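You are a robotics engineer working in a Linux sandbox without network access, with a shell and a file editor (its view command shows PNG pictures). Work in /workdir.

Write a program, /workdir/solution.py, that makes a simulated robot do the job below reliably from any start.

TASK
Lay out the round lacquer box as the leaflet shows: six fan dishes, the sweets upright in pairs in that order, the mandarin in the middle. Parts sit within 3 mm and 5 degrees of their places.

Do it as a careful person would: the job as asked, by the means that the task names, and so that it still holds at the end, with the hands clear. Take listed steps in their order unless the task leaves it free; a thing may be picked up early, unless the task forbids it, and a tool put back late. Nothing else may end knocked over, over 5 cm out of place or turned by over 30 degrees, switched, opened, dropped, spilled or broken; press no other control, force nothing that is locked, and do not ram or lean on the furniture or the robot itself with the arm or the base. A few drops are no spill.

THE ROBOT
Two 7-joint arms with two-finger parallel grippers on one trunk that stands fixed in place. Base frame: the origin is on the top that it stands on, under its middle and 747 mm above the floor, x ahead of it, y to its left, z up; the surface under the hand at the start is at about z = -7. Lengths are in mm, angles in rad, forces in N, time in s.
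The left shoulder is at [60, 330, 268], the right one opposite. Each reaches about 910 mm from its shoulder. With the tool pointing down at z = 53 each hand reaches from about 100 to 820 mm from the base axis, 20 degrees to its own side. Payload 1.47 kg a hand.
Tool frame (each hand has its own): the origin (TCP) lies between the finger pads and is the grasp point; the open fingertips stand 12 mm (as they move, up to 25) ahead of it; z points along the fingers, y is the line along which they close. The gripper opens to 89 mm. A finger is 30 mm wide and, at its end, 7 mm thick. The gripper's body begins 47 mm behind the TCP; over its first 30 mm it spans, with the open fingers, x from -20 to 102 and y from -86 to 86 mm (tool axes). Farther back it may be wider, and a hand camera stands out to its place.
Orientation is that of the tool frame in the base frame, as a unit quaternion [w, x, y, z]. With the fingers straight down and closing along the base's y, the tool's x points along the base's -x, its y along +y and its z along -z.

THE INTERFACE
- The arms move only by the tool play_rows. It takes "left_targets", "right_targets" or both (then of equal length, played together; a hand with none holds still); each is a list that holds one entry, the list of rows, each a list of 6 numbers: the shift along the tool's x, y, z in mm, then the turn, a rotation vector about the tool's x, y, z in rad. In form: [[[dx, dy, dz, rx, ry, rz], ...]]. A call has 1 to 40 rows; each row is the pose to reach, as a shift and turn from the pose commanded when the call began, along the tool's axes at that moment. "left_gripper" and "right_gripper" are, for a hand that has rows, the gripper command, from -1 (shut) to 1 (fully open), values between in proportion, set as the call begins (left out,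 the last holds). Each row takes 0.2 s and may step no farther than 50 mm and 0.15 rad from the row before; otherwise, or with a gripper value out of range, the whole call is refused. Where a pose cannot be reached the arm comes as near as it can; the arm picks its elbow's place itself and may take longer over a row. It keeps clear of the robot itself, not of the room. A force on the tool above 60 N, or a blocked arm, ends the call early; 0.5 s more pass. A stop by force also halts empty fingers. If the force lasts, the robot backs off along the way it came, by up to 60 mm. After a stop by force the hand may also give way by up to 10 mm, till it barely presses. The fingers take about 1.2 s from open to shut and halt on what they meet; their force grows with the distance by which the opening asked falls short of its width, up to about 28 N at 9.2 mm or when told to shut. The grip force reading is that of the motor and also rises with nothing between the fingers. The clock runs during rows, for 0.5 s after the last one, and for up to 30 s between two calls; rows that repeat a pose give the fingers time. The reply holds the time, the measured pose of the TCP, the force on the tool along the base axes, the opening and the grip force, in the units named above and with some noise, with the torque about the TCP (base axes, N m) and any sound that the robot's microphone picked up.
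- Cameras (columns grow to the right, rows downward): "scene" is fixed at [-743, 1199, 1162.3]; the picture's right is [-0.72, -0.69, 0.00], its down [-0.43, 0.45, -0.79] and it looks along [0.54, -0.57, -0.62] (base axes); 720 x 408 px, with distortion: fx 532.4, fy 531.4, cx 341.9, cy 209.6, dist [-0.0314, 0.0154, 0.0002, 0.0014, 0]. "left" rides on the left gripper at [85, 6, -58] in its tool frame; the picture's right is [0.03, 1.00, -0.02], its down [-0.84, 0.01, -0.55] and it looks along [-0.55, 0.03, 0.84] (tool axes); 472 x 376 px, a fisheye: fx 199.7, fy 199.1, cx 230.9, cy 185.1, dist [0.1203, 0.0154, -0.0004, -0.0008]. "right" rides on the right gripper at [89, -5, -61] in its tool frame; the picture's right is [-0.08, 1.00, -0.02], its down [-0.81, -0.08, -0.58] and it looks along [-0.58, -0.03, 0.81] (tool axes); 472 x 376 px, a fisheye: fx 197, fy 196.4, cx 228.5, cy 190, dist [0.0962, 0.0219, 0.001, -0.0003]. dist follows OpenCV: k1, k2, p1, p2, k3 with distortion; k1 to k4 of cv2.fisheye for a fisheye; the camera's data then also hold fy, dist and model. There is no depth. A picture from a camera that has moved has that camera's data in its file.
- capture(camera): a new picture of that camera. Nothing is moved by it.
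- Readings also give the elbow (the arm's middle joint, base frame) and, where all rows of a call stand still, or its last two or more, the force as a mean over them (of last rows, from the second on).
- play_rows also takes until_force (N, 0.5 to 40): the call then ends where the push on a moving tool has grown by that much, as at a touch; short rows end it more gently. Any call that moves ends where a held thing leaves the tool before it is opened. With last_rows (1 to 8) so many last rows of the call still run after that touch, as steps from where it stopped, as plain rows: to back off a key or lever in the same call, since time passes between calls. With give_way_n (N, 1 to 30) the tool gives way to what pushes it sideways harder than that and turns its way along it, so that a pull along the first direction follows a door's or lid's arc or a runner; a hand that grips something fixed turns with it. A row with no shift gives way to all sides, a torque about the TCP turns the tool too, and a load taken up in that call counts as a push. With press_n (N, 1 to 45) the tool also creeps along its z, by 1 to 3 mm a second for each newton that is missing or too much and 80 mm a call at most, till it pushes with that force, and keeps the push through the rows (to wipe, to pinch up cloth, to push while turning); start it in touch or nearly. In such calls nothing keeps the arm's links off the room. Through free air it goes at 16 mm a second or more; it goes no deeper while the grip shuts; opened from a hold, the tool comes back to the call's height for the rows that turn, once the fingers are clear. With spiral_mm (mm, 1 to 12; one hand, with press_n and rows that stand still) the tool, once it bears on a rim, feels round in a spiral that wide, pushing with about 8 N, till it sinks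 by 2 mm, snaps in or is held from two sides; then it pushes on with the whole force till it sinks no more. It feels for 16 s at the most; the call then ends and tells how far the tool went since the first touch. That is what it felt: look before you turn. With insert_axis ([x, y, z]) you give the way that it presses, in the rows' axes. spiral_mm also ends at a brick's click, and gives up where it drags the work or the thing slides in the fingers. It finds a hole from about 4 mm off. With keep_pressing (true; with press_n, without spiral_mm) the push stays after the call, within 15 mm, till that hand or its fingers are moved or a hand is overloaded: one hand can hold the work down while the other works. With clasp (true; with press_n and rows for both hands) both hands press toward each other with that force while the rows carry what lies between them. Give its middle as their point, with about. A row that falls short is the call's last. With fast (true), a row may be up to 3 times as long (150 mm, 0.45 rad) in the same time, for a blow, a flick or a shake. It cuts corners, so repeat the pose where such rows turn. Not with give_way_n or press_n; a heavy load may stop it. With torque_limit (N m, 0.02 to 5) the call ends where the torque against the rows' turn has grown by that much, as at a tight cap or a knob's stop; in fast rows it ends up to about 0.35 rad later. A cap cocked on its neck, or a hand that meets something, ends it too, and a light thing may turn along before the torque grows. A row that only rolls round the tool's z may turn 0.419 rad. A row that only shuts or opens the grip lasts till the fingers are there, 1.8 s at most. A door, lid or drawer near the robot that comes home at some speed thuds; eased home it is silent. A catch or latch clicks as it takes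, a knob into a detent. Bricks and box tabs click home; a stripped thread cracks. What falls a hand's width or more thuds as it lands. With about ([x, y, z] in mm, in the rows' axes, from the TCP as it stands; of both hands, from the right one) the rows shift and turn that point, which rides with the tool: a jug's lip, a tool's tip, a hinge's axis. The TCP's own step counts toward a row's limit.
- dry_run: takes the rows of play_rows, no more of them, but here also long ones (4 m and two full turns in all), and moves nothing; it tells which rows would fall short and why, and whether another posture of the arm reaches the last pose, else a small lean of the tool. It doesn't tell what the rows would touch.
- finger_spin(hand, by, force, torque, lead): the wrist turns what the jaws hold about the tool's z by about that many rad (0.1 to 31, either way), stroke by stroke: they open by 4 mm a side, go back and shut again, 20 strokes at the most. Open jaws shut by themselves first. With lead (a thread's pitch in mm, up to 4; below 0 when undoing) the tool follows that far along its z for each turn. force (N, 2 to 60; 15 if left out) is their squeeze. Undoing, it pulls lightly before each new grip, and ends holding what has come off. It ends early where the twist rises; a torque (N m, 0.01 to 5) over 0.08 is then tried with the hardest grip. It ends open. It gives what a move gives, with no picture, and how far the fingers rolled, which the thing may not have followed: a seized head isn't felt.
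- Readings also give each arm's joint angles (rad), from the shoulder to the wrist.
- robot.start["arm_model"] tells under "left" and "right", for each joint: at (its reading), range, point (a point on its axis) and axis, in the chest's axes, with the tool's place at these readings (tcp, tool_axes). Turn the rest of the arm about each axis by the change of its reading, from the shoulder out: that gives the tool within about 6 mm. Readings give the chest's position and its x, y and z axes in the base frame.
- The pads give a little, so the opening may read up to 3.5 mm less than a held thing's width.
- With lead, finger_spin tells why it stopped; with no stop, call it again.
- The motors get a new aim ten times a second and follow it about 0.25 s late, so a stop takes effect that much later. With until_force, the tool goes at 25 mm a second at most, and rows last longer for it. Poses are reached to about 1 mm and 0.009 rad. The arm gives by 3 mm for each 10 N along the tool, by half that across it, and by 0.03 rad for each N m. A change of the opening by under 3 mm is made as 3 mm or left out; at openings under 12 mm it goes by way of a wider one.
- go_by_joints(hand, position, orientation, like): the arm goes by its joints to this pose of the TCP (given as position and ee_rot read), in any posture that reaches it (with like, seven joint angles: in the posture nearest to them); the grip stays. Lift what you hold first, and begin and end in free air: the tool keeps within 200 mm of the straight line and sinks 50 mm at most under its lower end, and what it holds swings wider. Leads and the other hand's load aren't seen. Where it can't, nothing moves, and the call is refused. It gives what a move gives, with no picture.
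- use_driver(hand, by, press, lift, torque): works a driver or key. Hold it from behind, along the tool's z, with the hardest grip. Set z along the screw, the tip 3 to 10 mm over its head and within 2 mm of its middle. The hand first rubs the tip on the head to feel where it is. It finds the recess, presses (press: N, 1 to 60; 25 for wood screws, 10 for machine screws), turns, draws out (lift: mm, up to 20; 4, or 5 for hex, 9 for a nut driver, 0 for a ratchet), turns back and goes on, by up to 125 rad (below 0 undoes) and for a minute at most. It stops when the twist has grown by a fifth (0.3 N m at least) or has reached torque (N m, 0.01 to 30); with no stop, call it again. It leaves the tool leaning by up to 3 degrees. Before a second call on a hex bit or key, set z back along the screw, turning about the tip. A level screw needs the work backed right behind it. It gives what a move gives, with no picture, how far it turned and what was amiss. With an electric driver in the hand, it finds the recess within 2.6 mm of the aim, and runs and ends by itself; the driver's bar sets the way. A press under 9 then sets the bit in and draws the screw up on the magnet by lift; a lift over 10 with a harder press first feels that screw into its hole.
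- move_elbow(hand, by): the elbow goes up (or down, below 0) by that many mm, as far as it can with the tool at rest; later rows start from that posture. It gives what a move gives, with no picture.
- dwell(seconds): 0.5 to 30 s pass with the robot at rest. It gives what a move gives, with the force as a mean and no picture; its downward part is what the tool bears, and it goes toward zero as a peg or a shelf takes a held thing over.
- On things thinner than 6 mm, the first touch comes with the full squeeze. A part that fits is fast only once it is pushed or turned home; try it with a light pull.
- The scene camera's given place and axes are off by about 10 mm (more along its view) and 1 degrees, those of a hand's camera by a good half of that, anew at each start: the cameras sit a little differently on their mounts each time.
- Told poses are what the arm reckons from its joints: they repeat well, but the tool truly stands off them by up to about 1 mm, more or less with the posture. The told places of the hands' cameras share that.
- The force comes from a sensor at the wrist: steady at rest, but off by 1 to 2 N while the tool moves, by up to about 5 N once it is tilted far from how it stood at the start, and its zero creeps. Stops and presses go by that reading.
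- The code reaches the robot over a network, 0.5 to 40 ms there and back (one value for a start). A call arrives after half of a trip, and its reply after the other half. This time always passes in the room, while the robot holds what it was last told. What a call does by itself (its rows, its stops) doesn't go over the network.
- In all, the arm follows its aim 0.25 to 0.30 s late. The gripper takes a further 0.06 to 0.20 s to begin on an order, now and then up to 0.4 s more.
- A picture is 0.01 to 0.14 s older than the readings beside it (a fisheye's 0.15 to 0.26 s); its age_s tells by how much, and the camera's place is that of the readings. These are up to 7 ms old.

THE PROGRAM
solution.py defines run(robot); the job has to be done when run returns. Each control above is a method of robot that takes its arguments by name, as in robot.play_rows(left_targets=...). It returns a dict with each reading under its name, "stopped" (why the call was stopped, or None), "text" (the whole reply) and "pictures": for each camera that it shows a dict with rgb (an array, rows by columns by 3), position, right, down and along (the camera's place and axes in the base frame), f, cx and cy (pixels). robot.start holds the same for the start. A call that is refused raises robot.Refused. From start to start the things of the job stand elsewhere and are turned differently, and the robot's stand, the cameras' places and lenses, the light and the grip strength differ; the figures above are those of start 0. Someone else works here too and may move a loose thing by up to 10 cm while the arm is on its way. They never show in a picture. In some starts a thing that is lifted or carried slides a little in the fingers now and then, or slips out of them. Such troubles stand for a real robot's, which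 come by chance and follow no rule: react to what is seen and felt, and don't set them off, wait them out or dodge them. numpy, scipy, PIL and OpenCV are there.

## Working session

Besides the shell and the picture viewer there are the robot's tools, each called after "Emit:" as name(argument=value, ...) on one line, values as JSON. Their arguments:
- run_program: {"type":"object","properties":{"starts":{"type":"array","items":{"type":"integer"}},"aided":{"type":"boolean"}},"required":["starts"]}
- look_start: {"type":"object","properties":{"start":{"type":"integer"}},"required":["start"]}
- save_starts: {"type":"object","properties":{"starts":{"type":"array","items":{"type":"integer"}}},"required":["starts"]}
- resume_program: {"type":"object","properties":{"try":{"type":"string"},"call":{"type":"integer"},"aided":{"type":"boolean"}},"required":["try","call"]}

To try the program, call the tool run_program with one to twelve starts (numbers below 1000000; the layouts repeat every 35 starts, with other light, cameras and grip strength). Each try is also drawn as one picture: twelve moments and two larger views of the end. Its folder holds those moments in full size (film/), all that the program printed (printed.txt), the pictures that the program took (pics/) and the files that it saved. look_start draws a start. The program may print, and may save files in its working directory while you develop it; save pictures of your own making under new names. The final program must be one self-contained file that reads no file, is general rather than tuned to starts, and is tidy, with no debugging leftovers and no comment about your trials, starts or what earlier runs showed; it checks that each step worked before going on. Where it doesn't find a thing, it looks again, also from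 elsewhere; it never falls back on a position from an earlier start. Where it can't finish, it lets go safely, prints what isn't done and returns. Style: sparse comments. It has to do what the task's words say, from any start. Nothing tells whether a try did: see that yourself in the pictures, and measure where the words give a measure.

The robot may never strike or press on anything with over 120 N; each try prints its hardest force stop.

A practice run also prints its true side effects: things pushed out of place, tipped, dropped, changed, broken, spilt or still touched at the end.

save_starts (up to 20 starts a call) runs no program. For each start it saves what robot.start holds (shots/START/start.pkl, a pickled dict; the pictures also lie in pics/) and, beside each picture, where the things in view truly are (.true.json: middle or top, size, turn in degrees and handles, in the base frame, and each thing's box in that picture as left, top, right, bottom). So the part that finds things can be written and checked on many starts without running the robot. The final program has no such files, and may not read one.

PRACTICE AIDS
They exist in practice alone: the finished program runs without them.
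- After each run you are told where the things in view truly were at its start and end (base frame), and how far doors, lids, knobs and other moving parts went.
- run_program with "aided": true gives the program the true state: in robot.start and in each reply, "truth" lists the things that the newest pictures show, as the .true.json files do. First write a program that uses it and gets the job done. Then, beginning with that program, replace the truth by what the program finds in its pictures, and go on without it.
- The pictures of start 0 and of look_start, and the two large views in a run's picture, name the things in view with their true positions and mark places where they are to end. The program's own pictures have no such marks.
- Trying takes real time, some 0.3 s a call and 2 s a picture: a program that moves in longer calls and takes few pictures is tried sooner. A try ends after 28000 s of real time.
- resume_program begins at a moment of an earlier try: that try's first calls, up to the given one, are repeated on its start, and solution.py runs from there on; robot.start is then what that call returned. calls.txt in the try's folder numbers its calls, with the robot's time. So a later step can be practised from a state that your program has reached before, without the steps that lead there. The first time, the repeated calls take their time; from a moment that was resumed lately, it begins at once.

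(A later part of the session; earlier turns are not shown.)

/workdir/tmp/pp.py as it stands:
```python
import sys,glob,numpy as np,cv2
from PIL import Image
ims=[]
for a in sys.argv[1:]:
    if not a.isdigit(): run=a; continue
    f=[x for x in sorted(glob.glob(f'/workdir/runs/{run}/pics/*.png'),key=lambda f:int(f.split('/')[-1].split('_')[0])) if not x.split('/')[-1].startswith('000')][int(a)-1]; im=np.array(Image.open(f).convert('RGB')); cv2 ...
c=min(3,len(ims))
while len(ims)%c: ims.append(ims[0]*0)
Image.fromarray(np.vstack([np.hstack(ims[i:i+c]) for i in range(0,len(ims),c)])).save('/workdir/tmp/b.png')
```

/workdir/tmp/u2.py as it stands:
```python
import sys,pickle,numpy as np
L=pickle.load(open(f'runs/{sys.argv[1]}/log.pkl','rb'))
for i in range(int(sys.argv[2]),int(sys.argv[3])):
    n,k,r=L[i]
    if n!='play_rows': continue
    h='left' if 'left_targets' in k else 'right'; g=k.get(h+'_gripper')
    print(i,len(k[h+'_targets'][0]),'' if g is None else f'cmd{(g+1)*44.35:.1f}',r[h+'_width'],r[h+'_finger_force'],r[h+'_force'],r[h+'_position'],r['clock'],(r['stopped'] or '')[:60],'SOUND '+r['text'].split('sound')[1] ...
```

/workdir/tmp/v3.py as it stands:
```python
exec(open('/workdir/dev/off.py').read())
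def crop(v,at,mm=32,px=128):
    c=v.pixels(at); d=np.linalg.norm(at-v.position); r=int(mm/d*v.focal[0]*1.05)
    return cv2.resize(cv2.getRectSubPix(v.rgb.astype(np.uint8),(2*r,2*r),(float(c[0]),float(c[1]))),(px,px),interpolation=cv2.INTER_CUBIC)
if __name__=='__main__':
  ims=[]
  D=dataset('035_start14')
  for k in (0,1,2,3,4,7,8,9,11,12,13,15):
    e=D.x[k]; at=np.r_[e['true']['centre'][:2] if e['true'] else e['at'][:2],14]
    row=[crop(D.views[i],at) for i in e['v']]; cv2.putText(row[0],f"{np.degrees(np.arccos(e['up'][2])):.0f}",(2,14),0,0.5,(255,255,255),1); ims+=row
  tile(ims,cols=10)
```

```bash
cd /workdir && ./mk; cat sb; for s in 79 77; do echo == $s; G="SABOT|PRINT|CONFIRM|ROLL|PUSH|PLAN|TURN" ./sb 040_start$s 0 9999 | cut -c1-140 | head -70; done
```

```text
2317 solution.py
#!/bin/bash
# sb RUN from to
W=${W:-125} ./nt $1 ${2:-0} ${3:-99999} | grep -E "${G:-SABOTAGE|CONFIRM|ROLL|PUSH|PRINT|PLAN}" | grep -v "sab " | sed -E 's/(PLAN|PUSH|ROLL) ([a-z]+) (left|right) ([0-9.]+) (\[[^]]*\]) (None|\([^)]*\)) (\[[^]]*\]).*/\1 \2 \4 \5 \6 \7/; s/Trying again: //; s/array//; s/([0-9]{2,})\.[0-9]*/\1/g'
== 79
83/p22 PLAN dish 0.37 [165 -56 34 2.6 0.] (5,) [289 -72 41 2.8 0.]
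97/p23 SABOTAGE dish target [275 -72 78 2.8 0.]
128/p30 CONFIRM dish True [281 -71 14] None lean14 s0.92 true (15, ([-0.1, -0. , -10]))
129/p30 PLAN dish 0.36 [282 -70 44 5.9 0.] None [189 4. 30 5.9 0.]
143/p31 PRINT stop5 the held thing left the tool; the commanded pose is now the measured one
174/p38 CONFIRM dish True [283 -70 14] None lean13 s0.93 true (14, ([0.6, 0.4, -10]))
177/p38 PLAN dish 0.38 [284 -70 44 0.8 0.] None [189 -128 30 0.6 0.]
189/p39 PRINT the dish does not go into its place
220/p46 CONFIRM dish True [281 -70 14] None lean13 s0.90 true (14, ([1.1, 0.7, -10]))
221/p46 PLAN dish 0.27 [282 -70 45 0.8 0.] None [177 -68 30 0.4 0.]
265/p54 CONFIRM dish True [175 -67 0.] None lean0 s0.82 true (0, ([2.7, 0.4, -9.6]))
266/p54 PLAN dish 0.33 [176 -67 34 0.4 0.] (0,) [337 -129 42 2.2 0.]
291/p57 PLAN dish 0.41 [372 138 34 5.5 0.] (2,) [436 -45 41 5.7 0.]
316/p60 PLAN dish 0.49 [380 284 34 1.8 0.] (3,) [389 10 42 3.6 0.]
330/p61 SABOTAGE dish target [394 24 77 3.5 0.]
361/p68 CONFIRM dish True [390 16 13] None lean13 s0.94 true (14, ([-0.5, -0.5, -9.4]))
362/p68 PLAN dish 0.37 [390 15 44 0.3 0.] None [440 111 30 0.5 0.]
402/p76 CONFIRM dish True [439 113 0.] None lean0 s0.90 true (0, ([0.2, -2.4, -9.7]))
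403/p76 PLAN dish 0.45 [439 112 34 3.7 0.] (4,) [315 -1.1 41 4.7 0.]
426/p79 PLAN dish 0.63 [534 338 34 2.1 0.] (1,) [412 -117 42 4.7 0.]
454/p82 PLAN dish 0.76 [214 235 34 3.1 0.] (3,) [389 11 41 5.1 0.]
481/p85 PLAN dish 1.84 [229 346 36 6. 0.2] (5,) [287 -69 44 2.8 0.2]
496/p86 SABOTAGE dish box [331 25 81 3.3 0.2]
533/p95 CONFIRM dish True [332 23 27] None lean0 s0.76 true (0, ([1.8, 2.5, -9.5]))
549/p100 CONFIRM dish False [295 -65 13] None lean12 s0.40 true None
550/p100 PLAN dish 0.41 [332 24 58 3.3 0.] None [284 112 30 3.4 0.]
593/p108 CONFIRM dish True [284 110 0.] None lean0 s0.93 true (0, ([1.7, 2.1, -9.7]))
609/p113 CONFIRM dish True [314 -1.1 7.4] (4,) lean0 s0.92 true (0, ([1.8, -1.9, -10]))
612/p113 PLAN dish 0.60 [284 111 34 4.7 0.] (5,) [289 -72 41 4. 0.]
646/p115 PRINT the dish does not go into its place
677/p122 CONFIRM dish True [287 108 0.] None lean0 s0.92 true (0, ([1.9, 2.9, -9.6]))
678/p122 PLAN dish 1.11 [290 107 36 4.7 0.2] (5,) [289 -75 44 4.1 0.2]
701/p125 PLAN sesam 1.07 [331 -327 37 5.4 0.] (0, -1) [330 -129 44 5.2 0.]
723/p126 SABOTAGE sesame ball way [348 -243 83 5.3 0.9]
756/p133 CONFIRM sesam False [269 -369 38] None lean129 s0.27 4.17 true (0, ([-5. , -2. , -32]))
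772/p138 CONFIRM sesam False [270 -357 8.5] None lean77 s0.28 4.17 true (0, ([-6.4, -13, -1.9]))
788/p143 CONFIRM sesam False [332 -172 34] None lean90 s0.24 4.17 true None
816/p152 CONFIRM sesam False [318 -503 -9.3] None lean65 s0.34 4.28 true None
832/p157 CONFIRM sesam False [216 -405 18] None lean77 s0.33 4.28 true None
856/p162 CONFIRM sesam False [173 -323 18] None lean142 s0.24 4.28 true None
875/p167 CONFIRM cocoa True [321 -395 3.9] None lean0 s0.77 1.64 true (0, ([-0.6, 0.4, 0.6]))
897/p174 CONFIRM sesam False [459 -91 7.8] None lean90 s0.34 4.02 true None
913/p179 CONFIRM sesam False [290 -131 5.6] None lean90 s0.31 4.02 true None
929/p184 CONFIRM sesam False [333 -57 6.] None lean65 s0.34 4.02 true None
953/p191 CONFIRM sesam False [380 -220 -5.9] None lean129 s0.41 4.23 true None
969/p196 CONFIRM sesam False [243 -381 1.6] None lean103 s0.32 4.23 true None
985/p201 CONFIRM sesam False [386 -321 2.2] None lean129 s0.26 4.23 true None
1024/p214 CONFIRM sesam True [272 600 4.4] None lean85 s0.59 1.86 true None
1029/p214 ROLL sesam 0.92 [256 604 33 1.9 1.1] None [328 -317 31 5.4 -0.5]
1111/p222 CONFIRM sesam False [380 -219 -5.] None lean129 s0.49 3.99 true None
1129/p227 CONFIRM sesam False [247 -382 24] None lean52 s0.31 3.99 true None
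1151/p232 CONFIRM sesam False [158 -339 4.6] None lean154 s0.33 3.99 true None
1189/p239 CONFIRM sesam True [271 600 4.4] None lean64 s0.57 0.68 true None
1193/p239 ROLL sesam 0.01 [270 608 37 4. 0.] None [327 -318 32 2.2 1.1]
1279/p247 CONFIRM sesam False [187 -333 31] None lean65 s0.26 4.15 true None
1297/p252 CONFIRM sesam False [247 -382 24] None lean52 s0.35 4.15 true None
1320/p257 CONFIRM sesam False [252 -286 2.2] None lean116 s0.30 4.15 true None
1348/p264 CONFIRM sesam True [269 538 4.4] None lean53 s0.61 0.77 true None
1352/p264 ROLL sesam 0.00 [281 541 35 5.7 0.8] None [325 -268 37 0.6 0.]
1435/p272 CONFIRM sesam True [333 -273 8.3] None lean85 s0.48 3.15 true None
1442/p272 ROLL sesam 0.71 [323 -282 38 1.9 -0.2] None [315 -342 32 2.3 1.1]
1526/p280 CONFIRM sesam True [332 -270 3.9] None lean0 s0.48 3.46 true None
1527/p280 PLAN sesam 1.07 [325 -268 37 2.7 0.] (0, 1) [348 -135 45 2.3 0.]
1535/p282 PRINT the sesame ball is not where it was
1558/p289 CONFIRM sesam True [332 -271 8.3] None lean85 s0.49 2.82 true None
1559/p289 ROLL sesam 1.35 [325 -282 38 0.8 -0.2] None [321 -348 32 0.6 1.1]
1644/p297 CONFIRM sesam True [331 -270 8.3] None lean96 s0.47 2.85 true None
1645/p297 ROLL sesam 0.94 [345 -278 37 5.6 1.1] None [346 -323 31 3.6 -0.5]
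1731/p305 CONFIRM sesam True [331 -271 8.3] None lean85 s0.47 2.82 true None
1732/p305 ROLL sesam 10 [324 -276 41 0.5 0.] None [332 -347 32 4.8 1.1]
== 77
104/p30 PLAN dish 0.29 [152 73 34 2.9 0.] (5,) [282 -29 42 2.6 0.]
111/p31 PRINT the fingers met something beside the dish
138/p38 CONFIRM dish True [75 93 0.] None lean0 s0.85 true (0, ([2.5, 1. , -11]))
141/p38 PLAN dish 0.37 [289 186 34 5.1 0.] (2,) [440 -29 42 5.5 0.]
155/p39 SABOTAGE dish target [437 -21 80 5.5 0.]
187/p46 CONFIRM dish True [443 -24 12] None lean5 s0.85 true (5, ([-4.1, -0. , -10]))
188/p46 PLAN dish 0.49 [442 -24 42 2.4 0.] None [283 147 30 2.8 0.]
229/p54 CONFIRM dish True [283 148 0.] None lean0 s0.80 true (0, ([-2.5, -1.7, -10]))
230/p54 PLAN dish 0.34 [282 148 34 2.8 0.] (3,) [401 39 42 3.3 0.]
253/p57 PLAN dish 0.42 [425 223 34 2.1 0.] (1,) [401 -97 42 1.4 0.]
267/p58 SABOTAGE dish box [439 23 80 1.7 -0.]
300/p66 CONFIRM dish True [440 21 29] None lean0 s0.78 true (0, ([-2. , 1.5, -11]))
301/p66 PLAN dish 0.40 [439 22 59 4.8 0.] None [439 148 30 4.6 0.]
341/p74 CONFIRM dish True [440 146 0.] None lean0 s0.86 true (0, ([-2.5, 1.2, -10]))
344/p74 PLAN dish 0.40 [439 147 34 4.6 0.] (1,) [401 -97 42 4.6 0.]
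367/p77 PLAN dish 0.54 [458 416 34 3.1 0.] (5,) [282 -29 42 2.6 0.]
383/p78 SABOTAGE dish box [379 59 79 2.7 -0.]
419/p87 CONFIRM dish True [378 57 29] None lean0 s0.76 true (0, ([1.6, 1.8, -11]))
420/p87 PLAN dish 0.33 [379 57 59 5.9 0.] None [404 160 30 5.7 0.]
459/p95 CONFIRM dish True [402 39 7.8] (3,) lean0 s0.92 true (0, ([-1.3, -2.2, -10]))
474/p100 CONFIRM dish True [403 159 0.] None lean0 s0.80 true (0, ([2.1, 1.4, -10]))
475/p100 PLAN dish 0.33 [404 160 34 5.7 0.] (5,) [283 -29 42 5.7 0.]
497/p103 PLAN dish 0.61 [585 321 34 5.5 0.] (4,) [322 39 42 4.5 0.]
528/p106 PLAN dish 0.74 [76 93 34 3.3 0.] (0,) [322 -98 42 5. 0.]
535/p107 PRINT the arm fell short
539/p107 PLAN dish 1.31 [76 93 34 3.2 0.] (0,) [322 -98 42 3.6 0.]
558/p108 SABOTAGE dish box [255 -73 80 3.5 -0.]
601/p119 CONFIRM dish False [328 -113 10] None lean26 s0.48 true None
626/p127 PLAN dish 3.89 [215 -123 37 1.3 0.] (0,) [333 -132 45 2.2 0.]
649/p130 PLAN dish 2.78 [109 192 33 0.7 -0.3] None [165 131 33 0.7 -0.3]
671/p132 PLAN dish 0.46 [163 136 34 0.7 0.] (2,) [440 -28 40 0.9 0.]
697/p135 PLAN sesam 1.26 [445 -293 38 2.5 0.] (0, -1) [313 -94 45 1.8 0.]
727/p138 PUSH sesam 0.15 [308 -118 40 2.6 0.] (0, -1) [309 -121 40 2.6 0.]
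741/p140 PLAN sesam 2.15 [201 -310 40 5.2 0.5] (0, 1) [341 -107 47 5.4 0.5]
765/p141 SABOTAGE sesame ball box [317 -186 88 5.3 -0.3]
798/p148 CONFIRM sesam False [304 -183 9.1] None lean90 s0.29 1.33 true None
814/p153 CONFIRM sesam False [394 -178 34] None lean142 s0.23 1.33 true None
830/p158 CONFIRM sesam False [443 -121 0.5] None lean116 s0.35 1.33 true None
852/p165 CONFIRM sesam False [284 -178 25] None lean142 s0.21 4.14 true None
870/p170 CONFIRM sesam False [258 -400 13] None lean90 s0.32 4.14 true None
890/p175 CONFIRM sesam False [156 -332 -6.] None lean142 s0.38 4.14 true None
916/p182 CONFIRM sesam False [426 -141 2.7] None lean103 s0.34 1.04 true (89, ([-1.7, -2.1, 0.2]))
934/p187 CONFIRM sesam False [305 -154 21] None lean77 s0.31 1.04 true None
952/p192 CONFIRM sesam False [490 -40 15] None lean129 s0.32 1.04 true None
974/p199 CONFIRM sesam False [376 -178 30] None lean90 s0.23 1.62 true None
993/p204 CONFIRM sesam False [271 -406 -3.9] None lean129 s0.36 1.62 true None
1016/p209 CONFIRM sesam False [164 -317 12] None lean116 s0.35 1.62 true None
1051/p222 CONFIRM sesam False [204 561 0.8] None lean77 s0.39 4.10 true None
1073/p227 CONFIRM sesam False [427 -134 -2.9] None lean103 s0.35 4.10 true (89, ([-2.7, -10 , 5.8]))
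1097/p232 CONFIRM sesam True [545 162 34] None lean0 s0.57 1.82 true None
1101/p232 ROLL sesam 3.00 [529 162 63 2.3 1.1] None [303 -258 33 0.8 1.1]
1115/p234 PRINT the fingers met something beside the sesame ball
1141/p241 CONFIRM sesam False [603 278 46] None lean116 s0.33 2.90 true None
1163/p246 CONFIRM sesam False [581 264 35] None lean154 s0.25 2.90 true None
1185/p251 CONFIRM sesam False [573 113 37] None lean167 s0.32 2.90 true None
1207/p258 CONFIRM sesam False [423 -132 8.7] None lean129 s0.27 1.15 true (89, ([1.3, -11, -5.8]))
1223/p263 CONFIRM sesam False [304 -152 22] None lean116 s0.34 1.15 true None
1242/p268 CONFIRM sesam False [495 -92 26] None lean52 s0.20 1.15 true None
1265/p275 CONFIRM sesam False [337 -179 6.1] None lean77 s0.30 0.90 true None
1281/p280 CONFIRM sesam False [371 -177 4.] None lean129 s0.25 0.90 true None
1300/p285 CONFIRM sesam False [472 -355 0.7] None lean129 s0.31 0.90 true None
1336/p299 CONFIRM sesam False [423 -135 -0.7] None lean90 s0.31 14 true (89, ([1.9, -9. , 3.6]))
1359/p304 CONFIRM sesam False [204 562 -0.4] None lean65 s0.37 14 true None
1384/p309 CONFIRM sesam False [649 267 43] None lean52 s0.42 14 true None
1385/p309 PUSH sesam 0.36 [304 -90 53 4.8 0.] (0, -1) [302 -87 53 4.8 0.]
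1416/p317 CONFIRM sesam False [425 -142 2.4] None lean129 s0.37 4.01 true (89, ([-0.9, -1.3, 0.5]))
1432/p322 CONFIRM sesam False [291 -178 -1.6] None lean129 s0.30 4.01 true None
1450/p327 CONFIRM sesam False [474 59 30] None lean52 s0.22 4.01 true None
1472/p334 CONFIRM sesam False [337 -179 3.1] None lean39 s0.25 1.29 true None
1488/p339 CONFIRM sesam False [375 -180 7.6] None lean116 s0.28 1.29 true None
```

```bash
cd /workdir && for s in 72 73 76 77 79 81; do echo -n "$s: "; grep SABOT runs/040_start$s/notes.txt | grep -v " dish " | awk '{printf "%s %s; ", $1, $3}'; echo; done; python tmp/pp.py 040_start79 127 128 129 146; cat tmp/cr.py
```

```text
72: 518/p87 sesame; 632/p100 sesame; 841/p131 cocoa; 1154/p207 cocoa; 1491/p261 rose; 
73: 560/p95 green; 740/p123 green; 903/p144 cocoa; 1387/p208 rose; 1614/p238 almond; 4627/p975 taro; 5003/p1036 taro; 5316/p1078 mandarin; 
76: 493/p89 sesame; 1369/p205 green; 1691/p245 rose; 
77: 765/p141 sesame; 
79: 723/p126 sesame; 
81: 571/p101 sesame; 777/p130 sesame; 1760/p304 cocoa; 2170/p354 almond; 2276/p367 taro; 2588/p411 mandarin; 
# cr.py RUN x y z mm n...  : crops about a point from pictures n
exec(open('/workdir/tmp/v3.py').read().split("if __name__")[0])
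def show(specs,px=230,cols=5):
    ims=[];DS={}
    for run,at,mm,ns in specs:
        D=DS.setdefault(run,None) or dataset(run); DS[run]=D
        for n in ns:
            im=crop(D.views[n-1],np.array(at,float),mm,px); cv2.putText(im,f'{run[9:]}p{n}',(2,14),0,0.5,(255,255,0),1); ims.append(im)
    tile(ims,cols=min(cols,len(ims)))
if __name__=='__main__':
    specs=[]
    for s in ' '.join(sys.argv[1:]).split(','):
        a=s.split(); specs.append((a[0],[float(x) for x in a[1:4]],float(a[4]),[int(x) for x in a[5:]]))
    show(specs)
```

View /workdir/tmp/b.png

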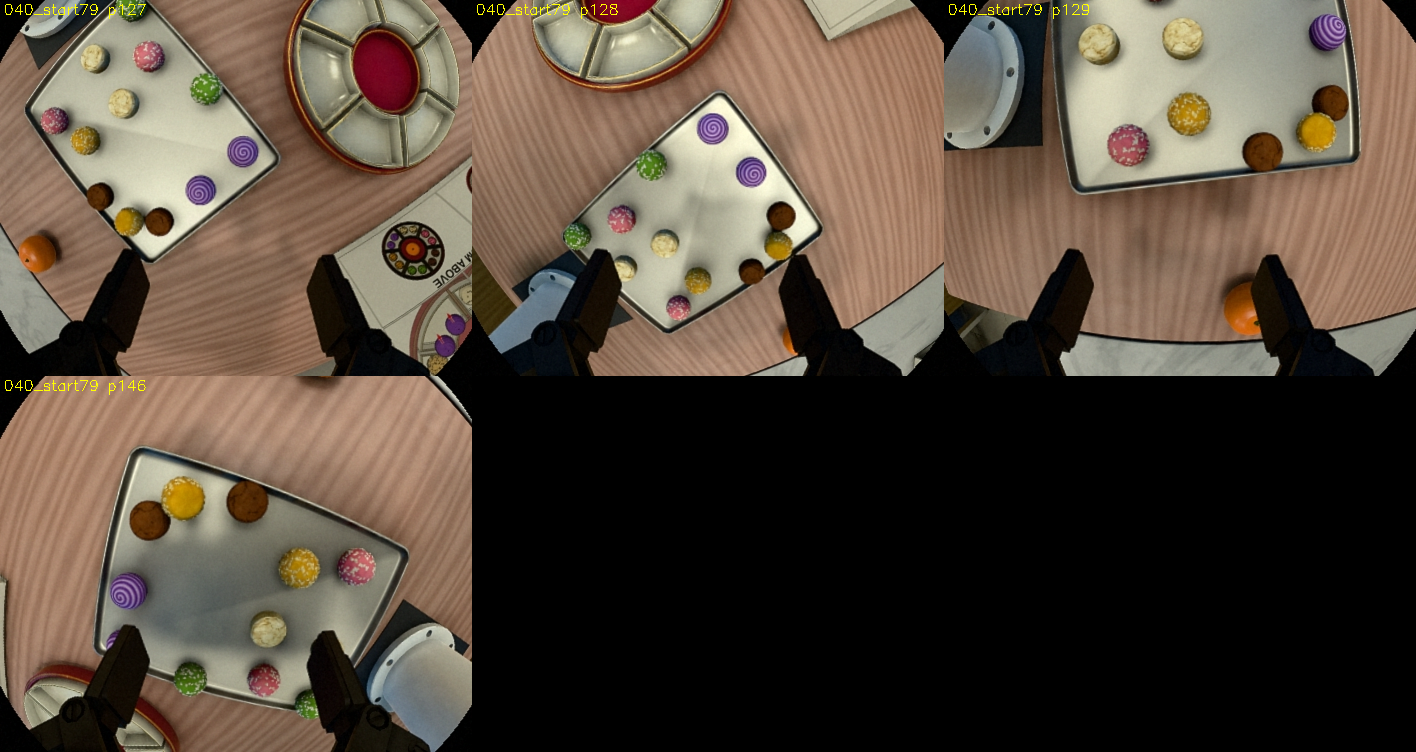

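```bash
cd /workdir && python tmp/cr.py 040_start77 425 -144 15 110 178 179 180 181 182, 040_start79 272 600 15 110 210 211 212 213 214, 040_start77 545 162 45 110 228 229 230 231 232; sed -n '1,/^def fit_round/p' src/c_fit.py | sed -n '/^def trace_edge/,/^def fit_outline/p'; cat src/b_view.py; grep -n "COLOURS" -A9 src/a_shapes.py | head -30
```

```text
def trace_edge(view, points, normals, reach, flank=2.5):
    """Finds where round a closed outline a thing's own colour has given way to that of its background."""
    colours = profiles(view, view.plain_chroma, points, normals, reach + flank)
    seen = view.sees(points + np.linspace(-1, 1, 5)[:, None, None] * (reach + flank) * normals).all(0)
    k, weights = round(flank / STEP), seen[:, None, None] + 1e-6
    colours, weights = (ndimage.gaussian_filter1d(a, 2, axis=0, mode="wrap") for a in (colours * weights, weights))
    colours = colours / weights * [1, 1, 0.2]
    colours -= colours[:, -k:].mean(1, keepdims=True)
    change = colours[:, :k].mean(1, keepdims=True)
    own = (colours * change).sum(2) / ((change ** 2).sum(2) + 1e-9)
    return np.clip((own - 0.35) / 0.3, -0.5, 0.5).sum(1) * STEP, seen, np.linalg.norm(change[:, 0], axis=1) > 0.03


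def fit_outline(views, outline, trace, start, spread, reaches, past=()):
def camera_place(picture):
    u, _, v = np.linalg.svd(np.array([picture["right"], picture["down"], picture["along"]], float).T)
    return np.array(picture["position"], float), u @ v


def chroma_of(rgb):
    """log(red / green), log(blue / green) and log(green) at each pixel."""
    level = np.log(cv2.GaussianBlur(rgb, (0, 0), 0.8) + 10)
    return np.dstack([level[..., 0] - level[..., 1], level[..., 2] - level[..., 1], level[..., 1]])


class View:
    """A picture from a hand's fisheye camera, with the camera's place corrected for its mount."""

    def __init__(self, picture, hand):
        self.hand, self.opening = hand, hand.opening
        self.rgb = picture["rgb"].astype(np.float32)
        self.focal = np.array([picture["f"], picture["fy"]])
        self.centre = np.array([picture["cx"], picture["cy"]])
        self.lens = np.r_[np.asarray(picture["dist"], float)[::-1], 1]
        self.told = camera_place(picture)
        self.correct(hand.mount_error)

    def correct(self, error):
        position, axes = self.told[0] - self.hand.table * UP, self.told[1]
        self.tool_axes = axes @ self.hand.mount[1].T
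        self.tool = position - self.tool_axes @ self.hand.mount[0]
        self.position = position + axes @ error[:3]
        self.axes = axes @ Rotation.from_rotvec(error[3:]).as_matrix()
        self.__dict__.pop("unhidden", None)

    def pixels(self, points):
        local = (points - self.position) @ self.axes
        across = span(local) + 1e-9
        angle = np.minimum(np.arctan2(across, local[..., 2]), 1.7)
        stretch = angle * np.polyval(self.lens, angle ** 2) / across
        return local[..., :2] * stretch[..., None] * self.focal + self.centre

    def sample(self, image, points):
        pixels = self.pixels(points).astype(np.float32)
        flat = np.resize(pixels, (pixels.size // 2048 + 1, 1024, 2))
        values = cv2.remap(image, flat, None, cv2.INTER_LINEAR).reshape(-1, *image.shape[2:])
        return values[:pixels.size // 2].reshape(pixels.shape[:-1] + image.shape[2:])

    def sees(self, points, past=()):
        """Whether points are in the picture, hidden neither by the gripper nor by the bodies `past`."""
        between_fingers = (np.abs((points - self.tool) @ self.tool_axes) < [60, self.opening / 2 - 0.5, 60]).all(-1)
        seen = (self.sample(self.unhidden, points) > 0.99) | between_fingers & (self.opening > 15)
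        if past:
            sight = points[:, None] + np.arange(3.0, 90, 3)[:, None] * normalised(self.position - points)[:, None]
            seen &= nearest_gap(past, sight, cap=2.0).min(1) > 0.8
        return seen

    def steepness(self, points):
        """Cosine of the angle between the vertical and the line of sight."""
        return normalised(self.position - points)[..., 2]

    def worth(self, at):
        """How good the view is of a small thing at this place."""
        return self.sees(at + 20 * CIRCLE[::6]).mean() * (self.steepness(at) / np.linalg.norm(self.position - at) * 300) ** 2

    @cached_property
    def unhidden(self):
        hidden = np.ones(self.rgb.shape[:2], np.uint8)
        cv2.circle(hidden, np.round(self.centre).astype(int), 228, 0, -1)
        for part in gripper_parts(self.opening):
            pixels = self.pixels(self.tool + part @ self.tool_axes.T)
            cv2.fillConvexPoly(hidden, cv2.convexHull(np.round(pixels).astype(np.int32)), 1)
        return 1 - cv2.dilate(hidden, np.ones((5, 5), np.uint8), borderValue=1).astype(np.float32)

    @cached_property
    def chroma(self):
        return chroma_of(self.rgb)

    @cached_property
    def plain_chroma(self):
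        """The chroma without light specks, such as seeds and sprinkles."""
        return chroma_of(cv2.morphologyEx(self.rgb, cv2.MORPH_OPEN, cv2.getStructuringElement(cv2.MORPH_ELLIPSE, (5, 5))))

    def colour(self, points):
        """The chroma at points, against that of the table's wood, which takes out the camera's cast."""
        return self.sample(self.chroma, points) - np.r_[self.hand.wood, 0].astype(np.float32)


def best_views(views, at, count=2):
    return sorted(views, key=lambda view: -view.worth(at))[:count]


36:COLOURS = {
37-    "sesame ball": ((0.20, -0.72, -0.25), (0.08, 0.22, 0.35)),
38-    "green tea ball": ((-0.25, -0.58, -0.27), (0.08, 0.22, 0.35)),
39-    "cocoa cookie": ((0.55, -0.68, -1.25), (0.11, 0.35, 0.40)),
40-    "rose coconut ball": ((0.41, 0.16, -0.39), (0.10, 0.11, 0.35)),
41-    "almond cookie": ((0.05, -0.15, -0.03), (0.04, 0.06, 0.30)),
42-    "taro swirl puff": ((0.27, 0.56, -0.71), (0.09, 0.13, 0.35)),
43-    "mandarin": ((0.50, -1.25, -0.15), (0.13, 0.45, 0.40)),
44-}
45-
```

View /workdir/tmp/b.png

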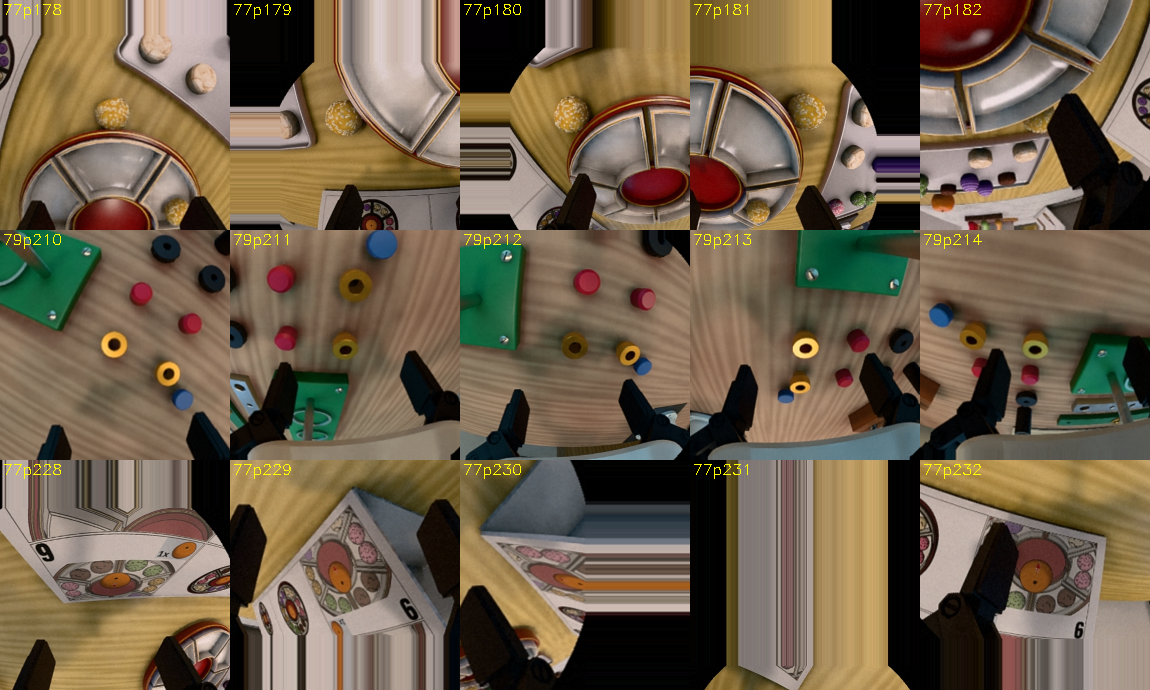

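```bash
cd /workdir && G="SABOT|PRINT|CONFIRM|ROLL|PUSH|PLAN" ./sb 040_start72 1480 1800 | cut -c1-140 | head -22; echo; G="SABOT|PRINT|CONFIRM|ROLL|PUSH|PLAN" ./sb 040_start76 1680 2100 | cut -c1-140 | head -22; python tmp/cr.py 040_start72 347 -107 25 70 264 265 266 267 268, 040_start76 365 -5 25 70 248 249 250 251 252
```

```text
1491/p261 SABOTAGE rose coconut ball box [342 -110 79 2.2 0.3]
1526/p268 CONFIRM rose True [341 -109 11] None lean0 s0.61 0.79 true (0, ([-0.2, 0.1, 2.1]))
1529/p268 PLAN rose 12 [333 -112 46 4.6 0.7] None [385 -292 38 3.7 0.7]
1591/p276 CONFIRM rose False [521 -205 15] None lean103 s0.35 3.80 true None
1609/p281 CONFIRM rose False [263 -393 7.2] None lean142 s0.48 3.80 true None
1625/p286 CONFIRM rose False [351 -142 17] None lean90 s0.29 3.80 true None
1647/p293 CONFIRM rose True [344 -114 11] None lean0 s0.67 0.42 true (0, ([-0.4, 0.7, 2.1]))
1648/p293 ROLL rose 16 [340 -99 46 1.1 0.8] None [372 -393 38 4.4 0.8]
1654/p294 PUSH rose 19 [363 -111 53 1.2 0.5] None [371 -109 53 1.2 0.5]
1668/p296 ROLL sesam 17 [334 -132 50 5.9 0.6] None [363 -387 41 4.4 0.6]
1703/p299 PRINT the sesame ball has not arrived
1726/p306 CONFIRM sesam True [326 -128 11] (0, -1) lean0 s0.59 1.33 true (0, ([-0.1, 0.6, 2.1]))
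1732/p306 PUSH rose 22 [375 -98 43 5.7 0.2] None [382 -98 43 5.7 0.2]
1744/p308 ROLL rose 20 [338 -110 49 4.4 0.6] None [380 -370 41 2.7 0.6]
1799/p316 CONFIRM rose False [347 -272 -1.5] None lean129 s0.29 4.47 true None

1691/p245 SABOTAGE rose coconut ball box [344 -4. 77 2.2 -0.]
1726/p252 CONFIRM rose True [364 -6.6 15] None lean85 s0.64 1.73 true (89, ([0.8, 1.6, -1.]))
1727/p252 ROLL rose 4.77 [369 -0.9 54 3.1 0.] None [397 -294 35 5.7 1.1]
1778/p260 CONFIRM rose False [454 -361 -1.6] None lean103 s0.31 5.36 true None
1800/p267 CONFIRM rose True [364 -6.9 15] None lean85 s0.62 0.41 true (89, ([0.8, 0.9, -1.]))
1806/p267 ROLL rose 4.49 [369 -0.8 54 4.8 0.] None [253 -225 35 1.8 1.1]
1867/p275 CONFIRM rose False [272 -126 11] None lean129 s0.37 7.79 true None
1885/p280 CONFIRM rose False [127 -371 -3.6] None lean26 s0.30 7.79 true None
1907/p285 CONFIRM rose False [235 -399 5.8] None lean52 s0.25 7.79 true None
1929/p292 CONFIRM rose True [363 -7.1 15] None lean85 s0.69 2.31 true (89, ([0.4, 1.1, -1.]))
1933/p292 ROLL rose 9.59 [369 -1.9 54 4.7 0.] None [253 -225 35 1.8 1.1]
1987/p300 CONFIRM rose False [234 -384 29] None lean39 s0.25 7.31 true None
2009/p305 CONFIRM rose False [126 -368 -2.] None lean142 s0.33 7.31 true None
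2029/p310 CONFIRM rose False [141 -300 23] None lean39 s0.31 7.31 true None
2051/p317 CONFIRM rose True [363 -6. 15] None lean74 s0.65 2.07 true (89, ([0.9, -0. , -0.7]))
2054/p317 ROLL rose 10 [368 0.3 54 3.2 0.] None [397 -294 35 5.7 1.1]
```

View /workdir/tmp/b.png

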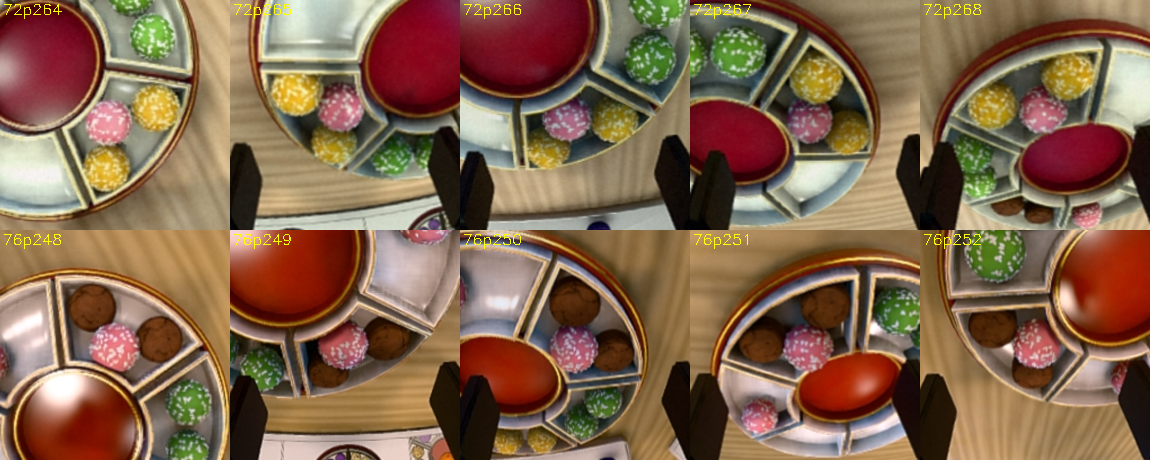

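```bash
cd /workdir && f(){ python tmp/u2.py $1 $2 $3 | sed -E 's/\[[^]]*, ([^],]*)\] \[[^]]*, ([^],]*)\] [0-9.]+/F\1 z\2/; s/stopped in row [0-9]+ \((right|left) hand\): the//' | cut -d' ' -f3- | tr -s ' ' | tr '\n' ';'; echo; echo; }; f 040_start76 1732 1756; f 040_start76 1810 1845; f 040_start72 1534 1570; sed -n 1,35p src/a_shapes.py; sed -n '/^class Shape/,/^MANDARIN/p' src/a_shapes.py
```

```text
 35.5 0.0 F0.5 z85.5 ; 35.5 0.0 F0.3 z50.5 ;cmd29.9 29.6 0.0 F0.3 z50.4 ;cmd26.1 25.9 0.4 F0.5 z50.4 ; 25.9 0.5 F0.9 z50.4 ; 25.9 0.1 F0.6 z50.4 ; 25.9 0.5 F0.7 z50.4 ; 25.9 0.6 F0.8 z50.4 ; 25.9 0.7 F0.7 z50.4 ; 25.9 0.2 F0.7 z50.4 ; 25.6 0.1 F0.6 z86.8 ; 25.6 0.1 F0.7 z87.6 ; 25.6 0.0 F0.9 z48.6 ; 25.6 0.0 F0.8 z29.5 ; 25.6 0.1 F0.7 z30.5 ; 25.6 0.1 F0.8 z30.5 ; 25.6 0.1 F0.7 z30.5 ; 25.6 0.1 F0.7 z30.5 ; 25.6 0.0 F0.7 z30.5 ; 25.6 0.2 F0.7 z30.5 ;cmd37.1 36.8 0.0 F0.6 z31.6 ; 36.8 0.0 F0.7 z31.6 ; 36.8 0.0 F0.7 z44.5 ;

 36.5 0.1 F0.1 z85.4 ; 36.5 0.1 F0.2 z50.4 ;cmd29.9 30.4 0.1 F0.0 z50.4 ;cmd26.1 26.9 0.0 F0.4 z50.4 held thing left the tool; ; 26.9 0.0 F0.3 z50.5 ; 26.9 0.1 F0.1 z50.5 ; 26.9 0.0 F0.1 z50.5 ; 26.9 0.1 F0.2 z50.5 ; 26.9 0.0 F0.0 z50.5 ; 26.9 0.0 F0.3 z50.5 ;cmd29.5 29.6 0.1 F0.2 z50.4 ;cmd25.7 25.9 0.4 F0.5 z50.5 ; 25.9 0.0 F0.4 z50.5 ; 25.9 0.6 F0.5 z50.5 ; 25.9 0.0 F0.3 z50.5 ; 25.6 0.6 F0.7 z50.5 ; 25.9 0.1 F0.7 z50.5 ; 25.9 0.3 F0.5 z50.5 ; 25.6 0.1 F-0.2 z87.1 ; 25.6 0.1 F-0.1 z87.3 ; 25.6 0.0 F0.1 z87.3 ; 25.6 0.2 F0.1 z86.9 ; 25.6 0.0 F0.0 z86.8 ; 25.6 0.1 F0.2 z48.0 ; 25.6 0.0 F0.2 z30.1 ; 25.6 0.1 F0.3 z31.3 ; 25.6 0.0 F0.5 z31.2 ; 25.6 0.1 F0.4 z31.2 ; 25.6 0.1 F0.3 z31.2 ; 25.6 0.0 F0.3 z31.2 ; 25.6 0.0 F0.2 z31.2 ;cmd37.1 37.6 0.1 F0.4 z31.3 ; 37.6 0.1 F0.5 z31.3 ; 37.6 0.0 F-0.1 z45.8 ;

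 42.2 0.0 F0.8 z80.7 ; 42.2 0.1 F0.5 z45.7 ;cmd30.2 31.2 2.7 F5.6 z47.6 ;cmd26.4 28.1 5.2 F7.3 z47.3 ; 28.1 4.7 F7.3 z47.3 ; 28.1 4.9 F7.1 z47.3 ; 28.1 4.6 F7.2 z47.3 ; 28.1 4.7 F7.0 z47.3 ; 28.1 4.6 F7.0 z47.3 ; 28.1 4.9 F6.8 z47.3 ; 25.8 0.1 F1.0 z81.5 ; 25.8 0.1 F0.0 z81.1 ; 25.8 0.1 F0.2 z81.1 ; 25.8 0.0 F0.0 z57.6 ; 25.8 0.1 F0.2 z39.3 ; 25.8 0.1 F0.3 z40.5 ; 25.8 0.1 F0.2 z40.5 ; 25.8 0.2 F0.1 z40.5 ; 25.8 0.1 F0.2 z40.5 ; 25.8 0.1 F0.1 z40.5 ; 25.8 0.0 F0.2 z40.5 ;cmd30.5 30.0 0.0 F-0.2 z40.5 ; 30.0 0.1 F-0.3 z40.5 ; 30.0 0.0 F0.0 z54.7 ; 30.0 0.1 F0.0 z101.5 ; 30.0 0.0 F-0.1 z137.5 ;cmd88.7 88.9 0.0 F-0.1 z137.7 ; 88.9 0.0 F-0.7 z137.2 ; 88.9 0.0 F-0.7 z136.5 ; 88.9 0.1 F-0.6 z328.9 ; 88.9 0.2 F0.4 z328.3 ;

"""Lay out the lacquer box: six fan dishes, the sweets in pairs, the mandarin in the middle.

Lengths are in mm. Heights count from the table top, which each hand finds by touch.
A pose is (x, y, z, roll, tilt): roll is the tool's yaw against the line from the arm's base,
tilt leans the tool about the line on which the fingers close, camera side up.
"""
import re
from contextlib import suppress
from dataclasses import dataclass, field, replace
from functools import cached_property
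from itertools import product

import cv2
import numpy as np
from scipy import ndimage, optimize
from scipy.spatial.transform import Rotation

# Sizes for a box of radius 120; they are all scaled by the box as measured.
BOX_RADIUS, BOX_FLOOR, BOX_HEIGHT, DIVIDER_HEIGHT = 120.0, 8.0, 19.0, 16.0
RING_BEAD, RIM_BEAD, BEAD_HEIGHT = 47.7, 117.8, 19.7
DISH_INNER, DISH_OUTER, DISH_SIDE, DISH_WALL = 52.8, 111.5, 2.6, 3.8
DISH_MIDDLE, DISH_HEIGHT, DISH_FLOOR = 82.15, 22.3, 4.0
TRAY_FLOOR, TRAY_HEIGHT = 4.2, 13.0

# A finger is a flat plate with a rib on its back that begins a little above the tip.
PLATE_HALF, PLATE_THICK, RIB_HALF, RIB_THICK, RIB_START = 15.0, 7.2, 7.5, 13.8, 8.2

# From the leaflet: one pair to a dish, anticlockwise from the dish on the right.
SWEETS = ("sesame ball", "green tea ball", "cocoa cookie", "rose coconut ball", "almond cookie", "taro swirl puff")
PAIR_RADIUS, PAIR_ANGLE = 85.3, np.radians(13)
PLACES = {"dish": [(cell,) for cell in range(6)],
          **{kind: [(cell, -1), (cell, 1)] for cell, kind in enumerate(SWEETS)},
          "mandarin": [()]}

# Against white: log(red / green), log(blue / green), log(green), and how far each may stray.
```

```bash
cd /workdir && G="SABOT|PRINT|CONFIRM|ROLL|PUSH|PLAN" ./sb 040_start73 1610 4600 | grep -v False | cut -c1-130 | head -12; G="CONFIRM" ./sb 040_start73 1610 4600 | grep -v "true None" | cut -c1-130 | head -8; G=GUESS W=200 ./sb 040_start73 1610 1900 | head -3; echo; G="SABOT|PRINT|CONFIRM|ROLL|PUSH|PLAN|PINCH" ./sb 040_start81 560 1500 | grep -v False | cut -c1-130 | head -50; grep -n "^173[2-5]\b" runs/040_start76/calls.txt | cut -c1-200; head -3 runs/040_start76/calls.txt | cut -c1-200
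```

```text
1614/p238 SABOTAGE almond cookie target [285 -219 88 0.5 1.]
1653/p245 CONFIRM almon True [273 -216 19] None lean90 s0.54 2.01 true None
1658/p245 ROLL almon 13 [275 -201 52 0.9 0.8] None [257 -540 34 2.9 -0.5]
1851/p289 CONFIRM almon True [192 -455 11] None lean38 s0.43 2.77 true None
1852/p289 ROLL almon 0.00 [191 -454 43 5.7 0.3] None [222 -613 33 0.5 0.8]
2452/p442 CONFIRM almon True [275 -220 19] None lean90 s0.57 1.52 true None
2457/p442 ROLL almon 17 [272 -212 55 4.5 0.] None [268 -524 33 0.8 1.1]
2640/p484 CONFIRM almon True [194 -457 11] None lean38 s0.43 3.01 true None
2641/p484 ROLL almon 1.06 [193 -456 43 6. 0.3] None [222 -613 33 0.5 0.8]
2901/p538 CONFIRM almon True [194 -457 9.4] None lean26 s0.45 3.30 true None
2902/p538 ROLL almon 0.68 [193 -456 41 0.3 0.3] None [222 -613 33 0.5 0.8]
3957/p821 CONFIRM almon True [275 -220 19] None lean90 s0.54 1.30 true None
4333/p916 CONFIRM almon True [304 -195 12] (4, -1) lean0 s0.54 1.97 true (0, ([0.8, 0.3, 0.9]))
4524/p954 CONFIRM almon True [304 -195 12] (4, -1) lean0 s0.47 1.56 true (0, ([0.8, 0.3, 0.9]))
1634/p240 GUESS almon [355 -261 -1.1] ['[266 -210 12]0.74', '[380 -208 12]0.48', '[341 -376 12]0.69', '[408 -238 12]0.54']
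1693/p248 GUESS almon [248 -523 4.3] ['[200 -634 4.3]0.50', '[194 -459 4.3]0.71', '[362 -659 4.3]0.56']
1753/p267 GUESS almon [354 -261 -1.] ['[264 -210 12]0.65', '[345 -367 12]0.65', '[373 -158 12]0.66', '[297 -352 12]0.75']

563/p101 PINCH 0.00 [0.4, 0.8, 0.7, 0.3, 0.5, 1.0]
571/p101 SABOTAGE sesame ball box [360 -479 90 4.5 1.]
608/p108 CONFIRM sesam True [367 -508 4.9] None lean159 s0.57 1.43 true (180, ([0.6, 0.4, -2.6]))
609/p108 ROLL sesam 1.61 [370 -495 36 5. -0.2] None [291 -570 34 1.9 1.1]
624/p109 PINCH 0.00 [0.7, 0.5, 0.5, 1.1, 1.4, 0.0]
661/p116 CONFIRM sesam True [285 -581 9.3] None lean74 s0.75 1.68 true (89, ([-0.3, -1.9, -1.]))
662/p116 ROLL sesam 0.00 [278 -596 38 2.1 -0.5] None [294 -637 37 0.4 0.8]
677/p117 PINCH 0.00 [1.4, 1.1, 1.0, 0.8, 0.9, 0.9]
710/p124 CONFIRM sesam True [282 -631 4.4] None lean0 s0.74 1.26 true (0, ([0.2, -0.4, 1.9]))
711/p124 PLAN sesam 0.99 [390 -576 39 2.6 0.] (0, 1) [375 -380 48 1.5 0.]
726/p125 PINCH 0.00 [0.8, 1.3, 0.8, 0.6, 0.3, 0.4]
742/p127 PUSH sesam 0.06 [399 -378 50 1.5 0.] (0, 1) [403 -379 50 1.5 0.]
755/p129 PLAN sesam 1.24 [286 -630 41 4.3 0.2] (0, -1) [365 -405 50 4.4 0.2]
769/p130 PINCH 0.00 [0.5, 0.7, 0.6, 1.0, 0.1, 0.4]
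777/p130 SABOTAGE sesame ball target [365 -413 91 4.4 0.9]
810/p137 CONFIRM sesam True [368 -416 17] None lean106 s0.59 1.56 true (89, ([0.5, -0.9, -1.1]))
811/p137 ROLL sesam 11 [372 -411 52 1.2 0.6] None [284 -544 34 2.3 1.1]
826/p138 PINCH 0.00 [3.0, 3.4, 2.9, 3.4, 2.4, 2.7]
930/p164 CONFIRM sesam True [358 -391 17] None lean117 s0.56 0.83 true (84, ([0. , -1.5, 1.9]))
946/p169 CONFIRM dish True [368 -392 11] None lean6 s0.68 true (6, ([-2.4, 0.8, -12]))
947/p169 ROLL sesam 12 [345 -406 50 1.1 -0.5] None [274 -577 36 5. 1.1]
961/p170 PINCH 0.00 [2.4, 2.5, 2.8, 2.1, 2.0, 2.2]
1062/p194 CONFIRM sesam True [360 -391 17] None lean96 s0.59 1.96 true (89, ([-0.3, -1.5, -1.1]))
1063/p194 ROLL sesam 14 [345 -403 50 1. -0.5] None [274 -577 36 5. 1.1]
1079/p195 PINCH 0.00 [3.3, 2.7, 2.6, 2.2, 3.0, 2.3]
1177/p219 CONFIRM sesam True [361 -392 17] None lean96 s0.58 1.52 true (89, ([-0.2, -0.9, -1.1]))
1178/p219 ROLL sesam 15 [351 -404 53 4.3 0.8] None [300 -622 37 4.5 -0.5]
1193/p220 PINCH 0.00 [2.4, 2.4, 2.6, 2.6, 2.1, 2.1]
1285/p244 CONFIRM sesam True [364 -394 17] None lean85 s0.58 2.04 true (89, ([-0.3, -1.8, -1.1]))
1286/p244 ROLL sesam 20 [370 -393 52 0.3 0.6] None [284 -544 34 2.3 1.1]
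1310/p245 PINCH 0.45 [0.4, 0.3, 0.2, 0.6, 0.6, 0.4]
1347/p252 CONFIRM sesam True [284 -561 9.3] None lean96 s0.64 0.78 true (90, ([2.1, -0.7, -2.]))
1348/p252 PLAN sesam 0.36 [391 -385 48 4.9 0.] None [348 -566 39 5.9 0.]
1363/p253 PINCH 0.00 [3.1, 2.8, 2.9, 2.8, 2.9, 2.3]
1384/p255 PRINT the sesame ball has not arrived
1408/p262 CONFIRM sesam True [369 -380 12] (0, 1) lean0 s0.69 1.07 true (0, ([0.4, -0.5, 2.8]))
1409/p262 ROLL sesam 7.57 [374 -388 51 5.4 0.6] None [291 -636 43 0.4 0.6]
1426/p263 PINCH 0.00 [0.7, 0.8, 1.1, 0.5, 0.4, 1.0]
1442/p264 PLAN dish 0.98 [368 -395 44 1.3 0.2] None [402 -185 32 1.2 0.2]
1481/p272 CONFIRM dish True [403 -185 0.] None lean0 s0.84 true (0, ([-2.1, -0.4, -11]))
1482/p272 ROLL sesam 0.62 [298 -569 39 0.3 1.1] None [296 -566 33 5.5 -0.5]
1496/p273 PINCH 0.00 [0.2, 0.5, 0.4, 0.2, 0.4, 0.2]
1732:1732 2625.9 s capture
1733:1733 2627.7 s play_rows
1734:1734 2632.5 s play_rows
1735:1735 2633.7 s play_rows
1 1.6 s play_rows
2 6.2 s play_rows
3 10.7 s play_rows
```

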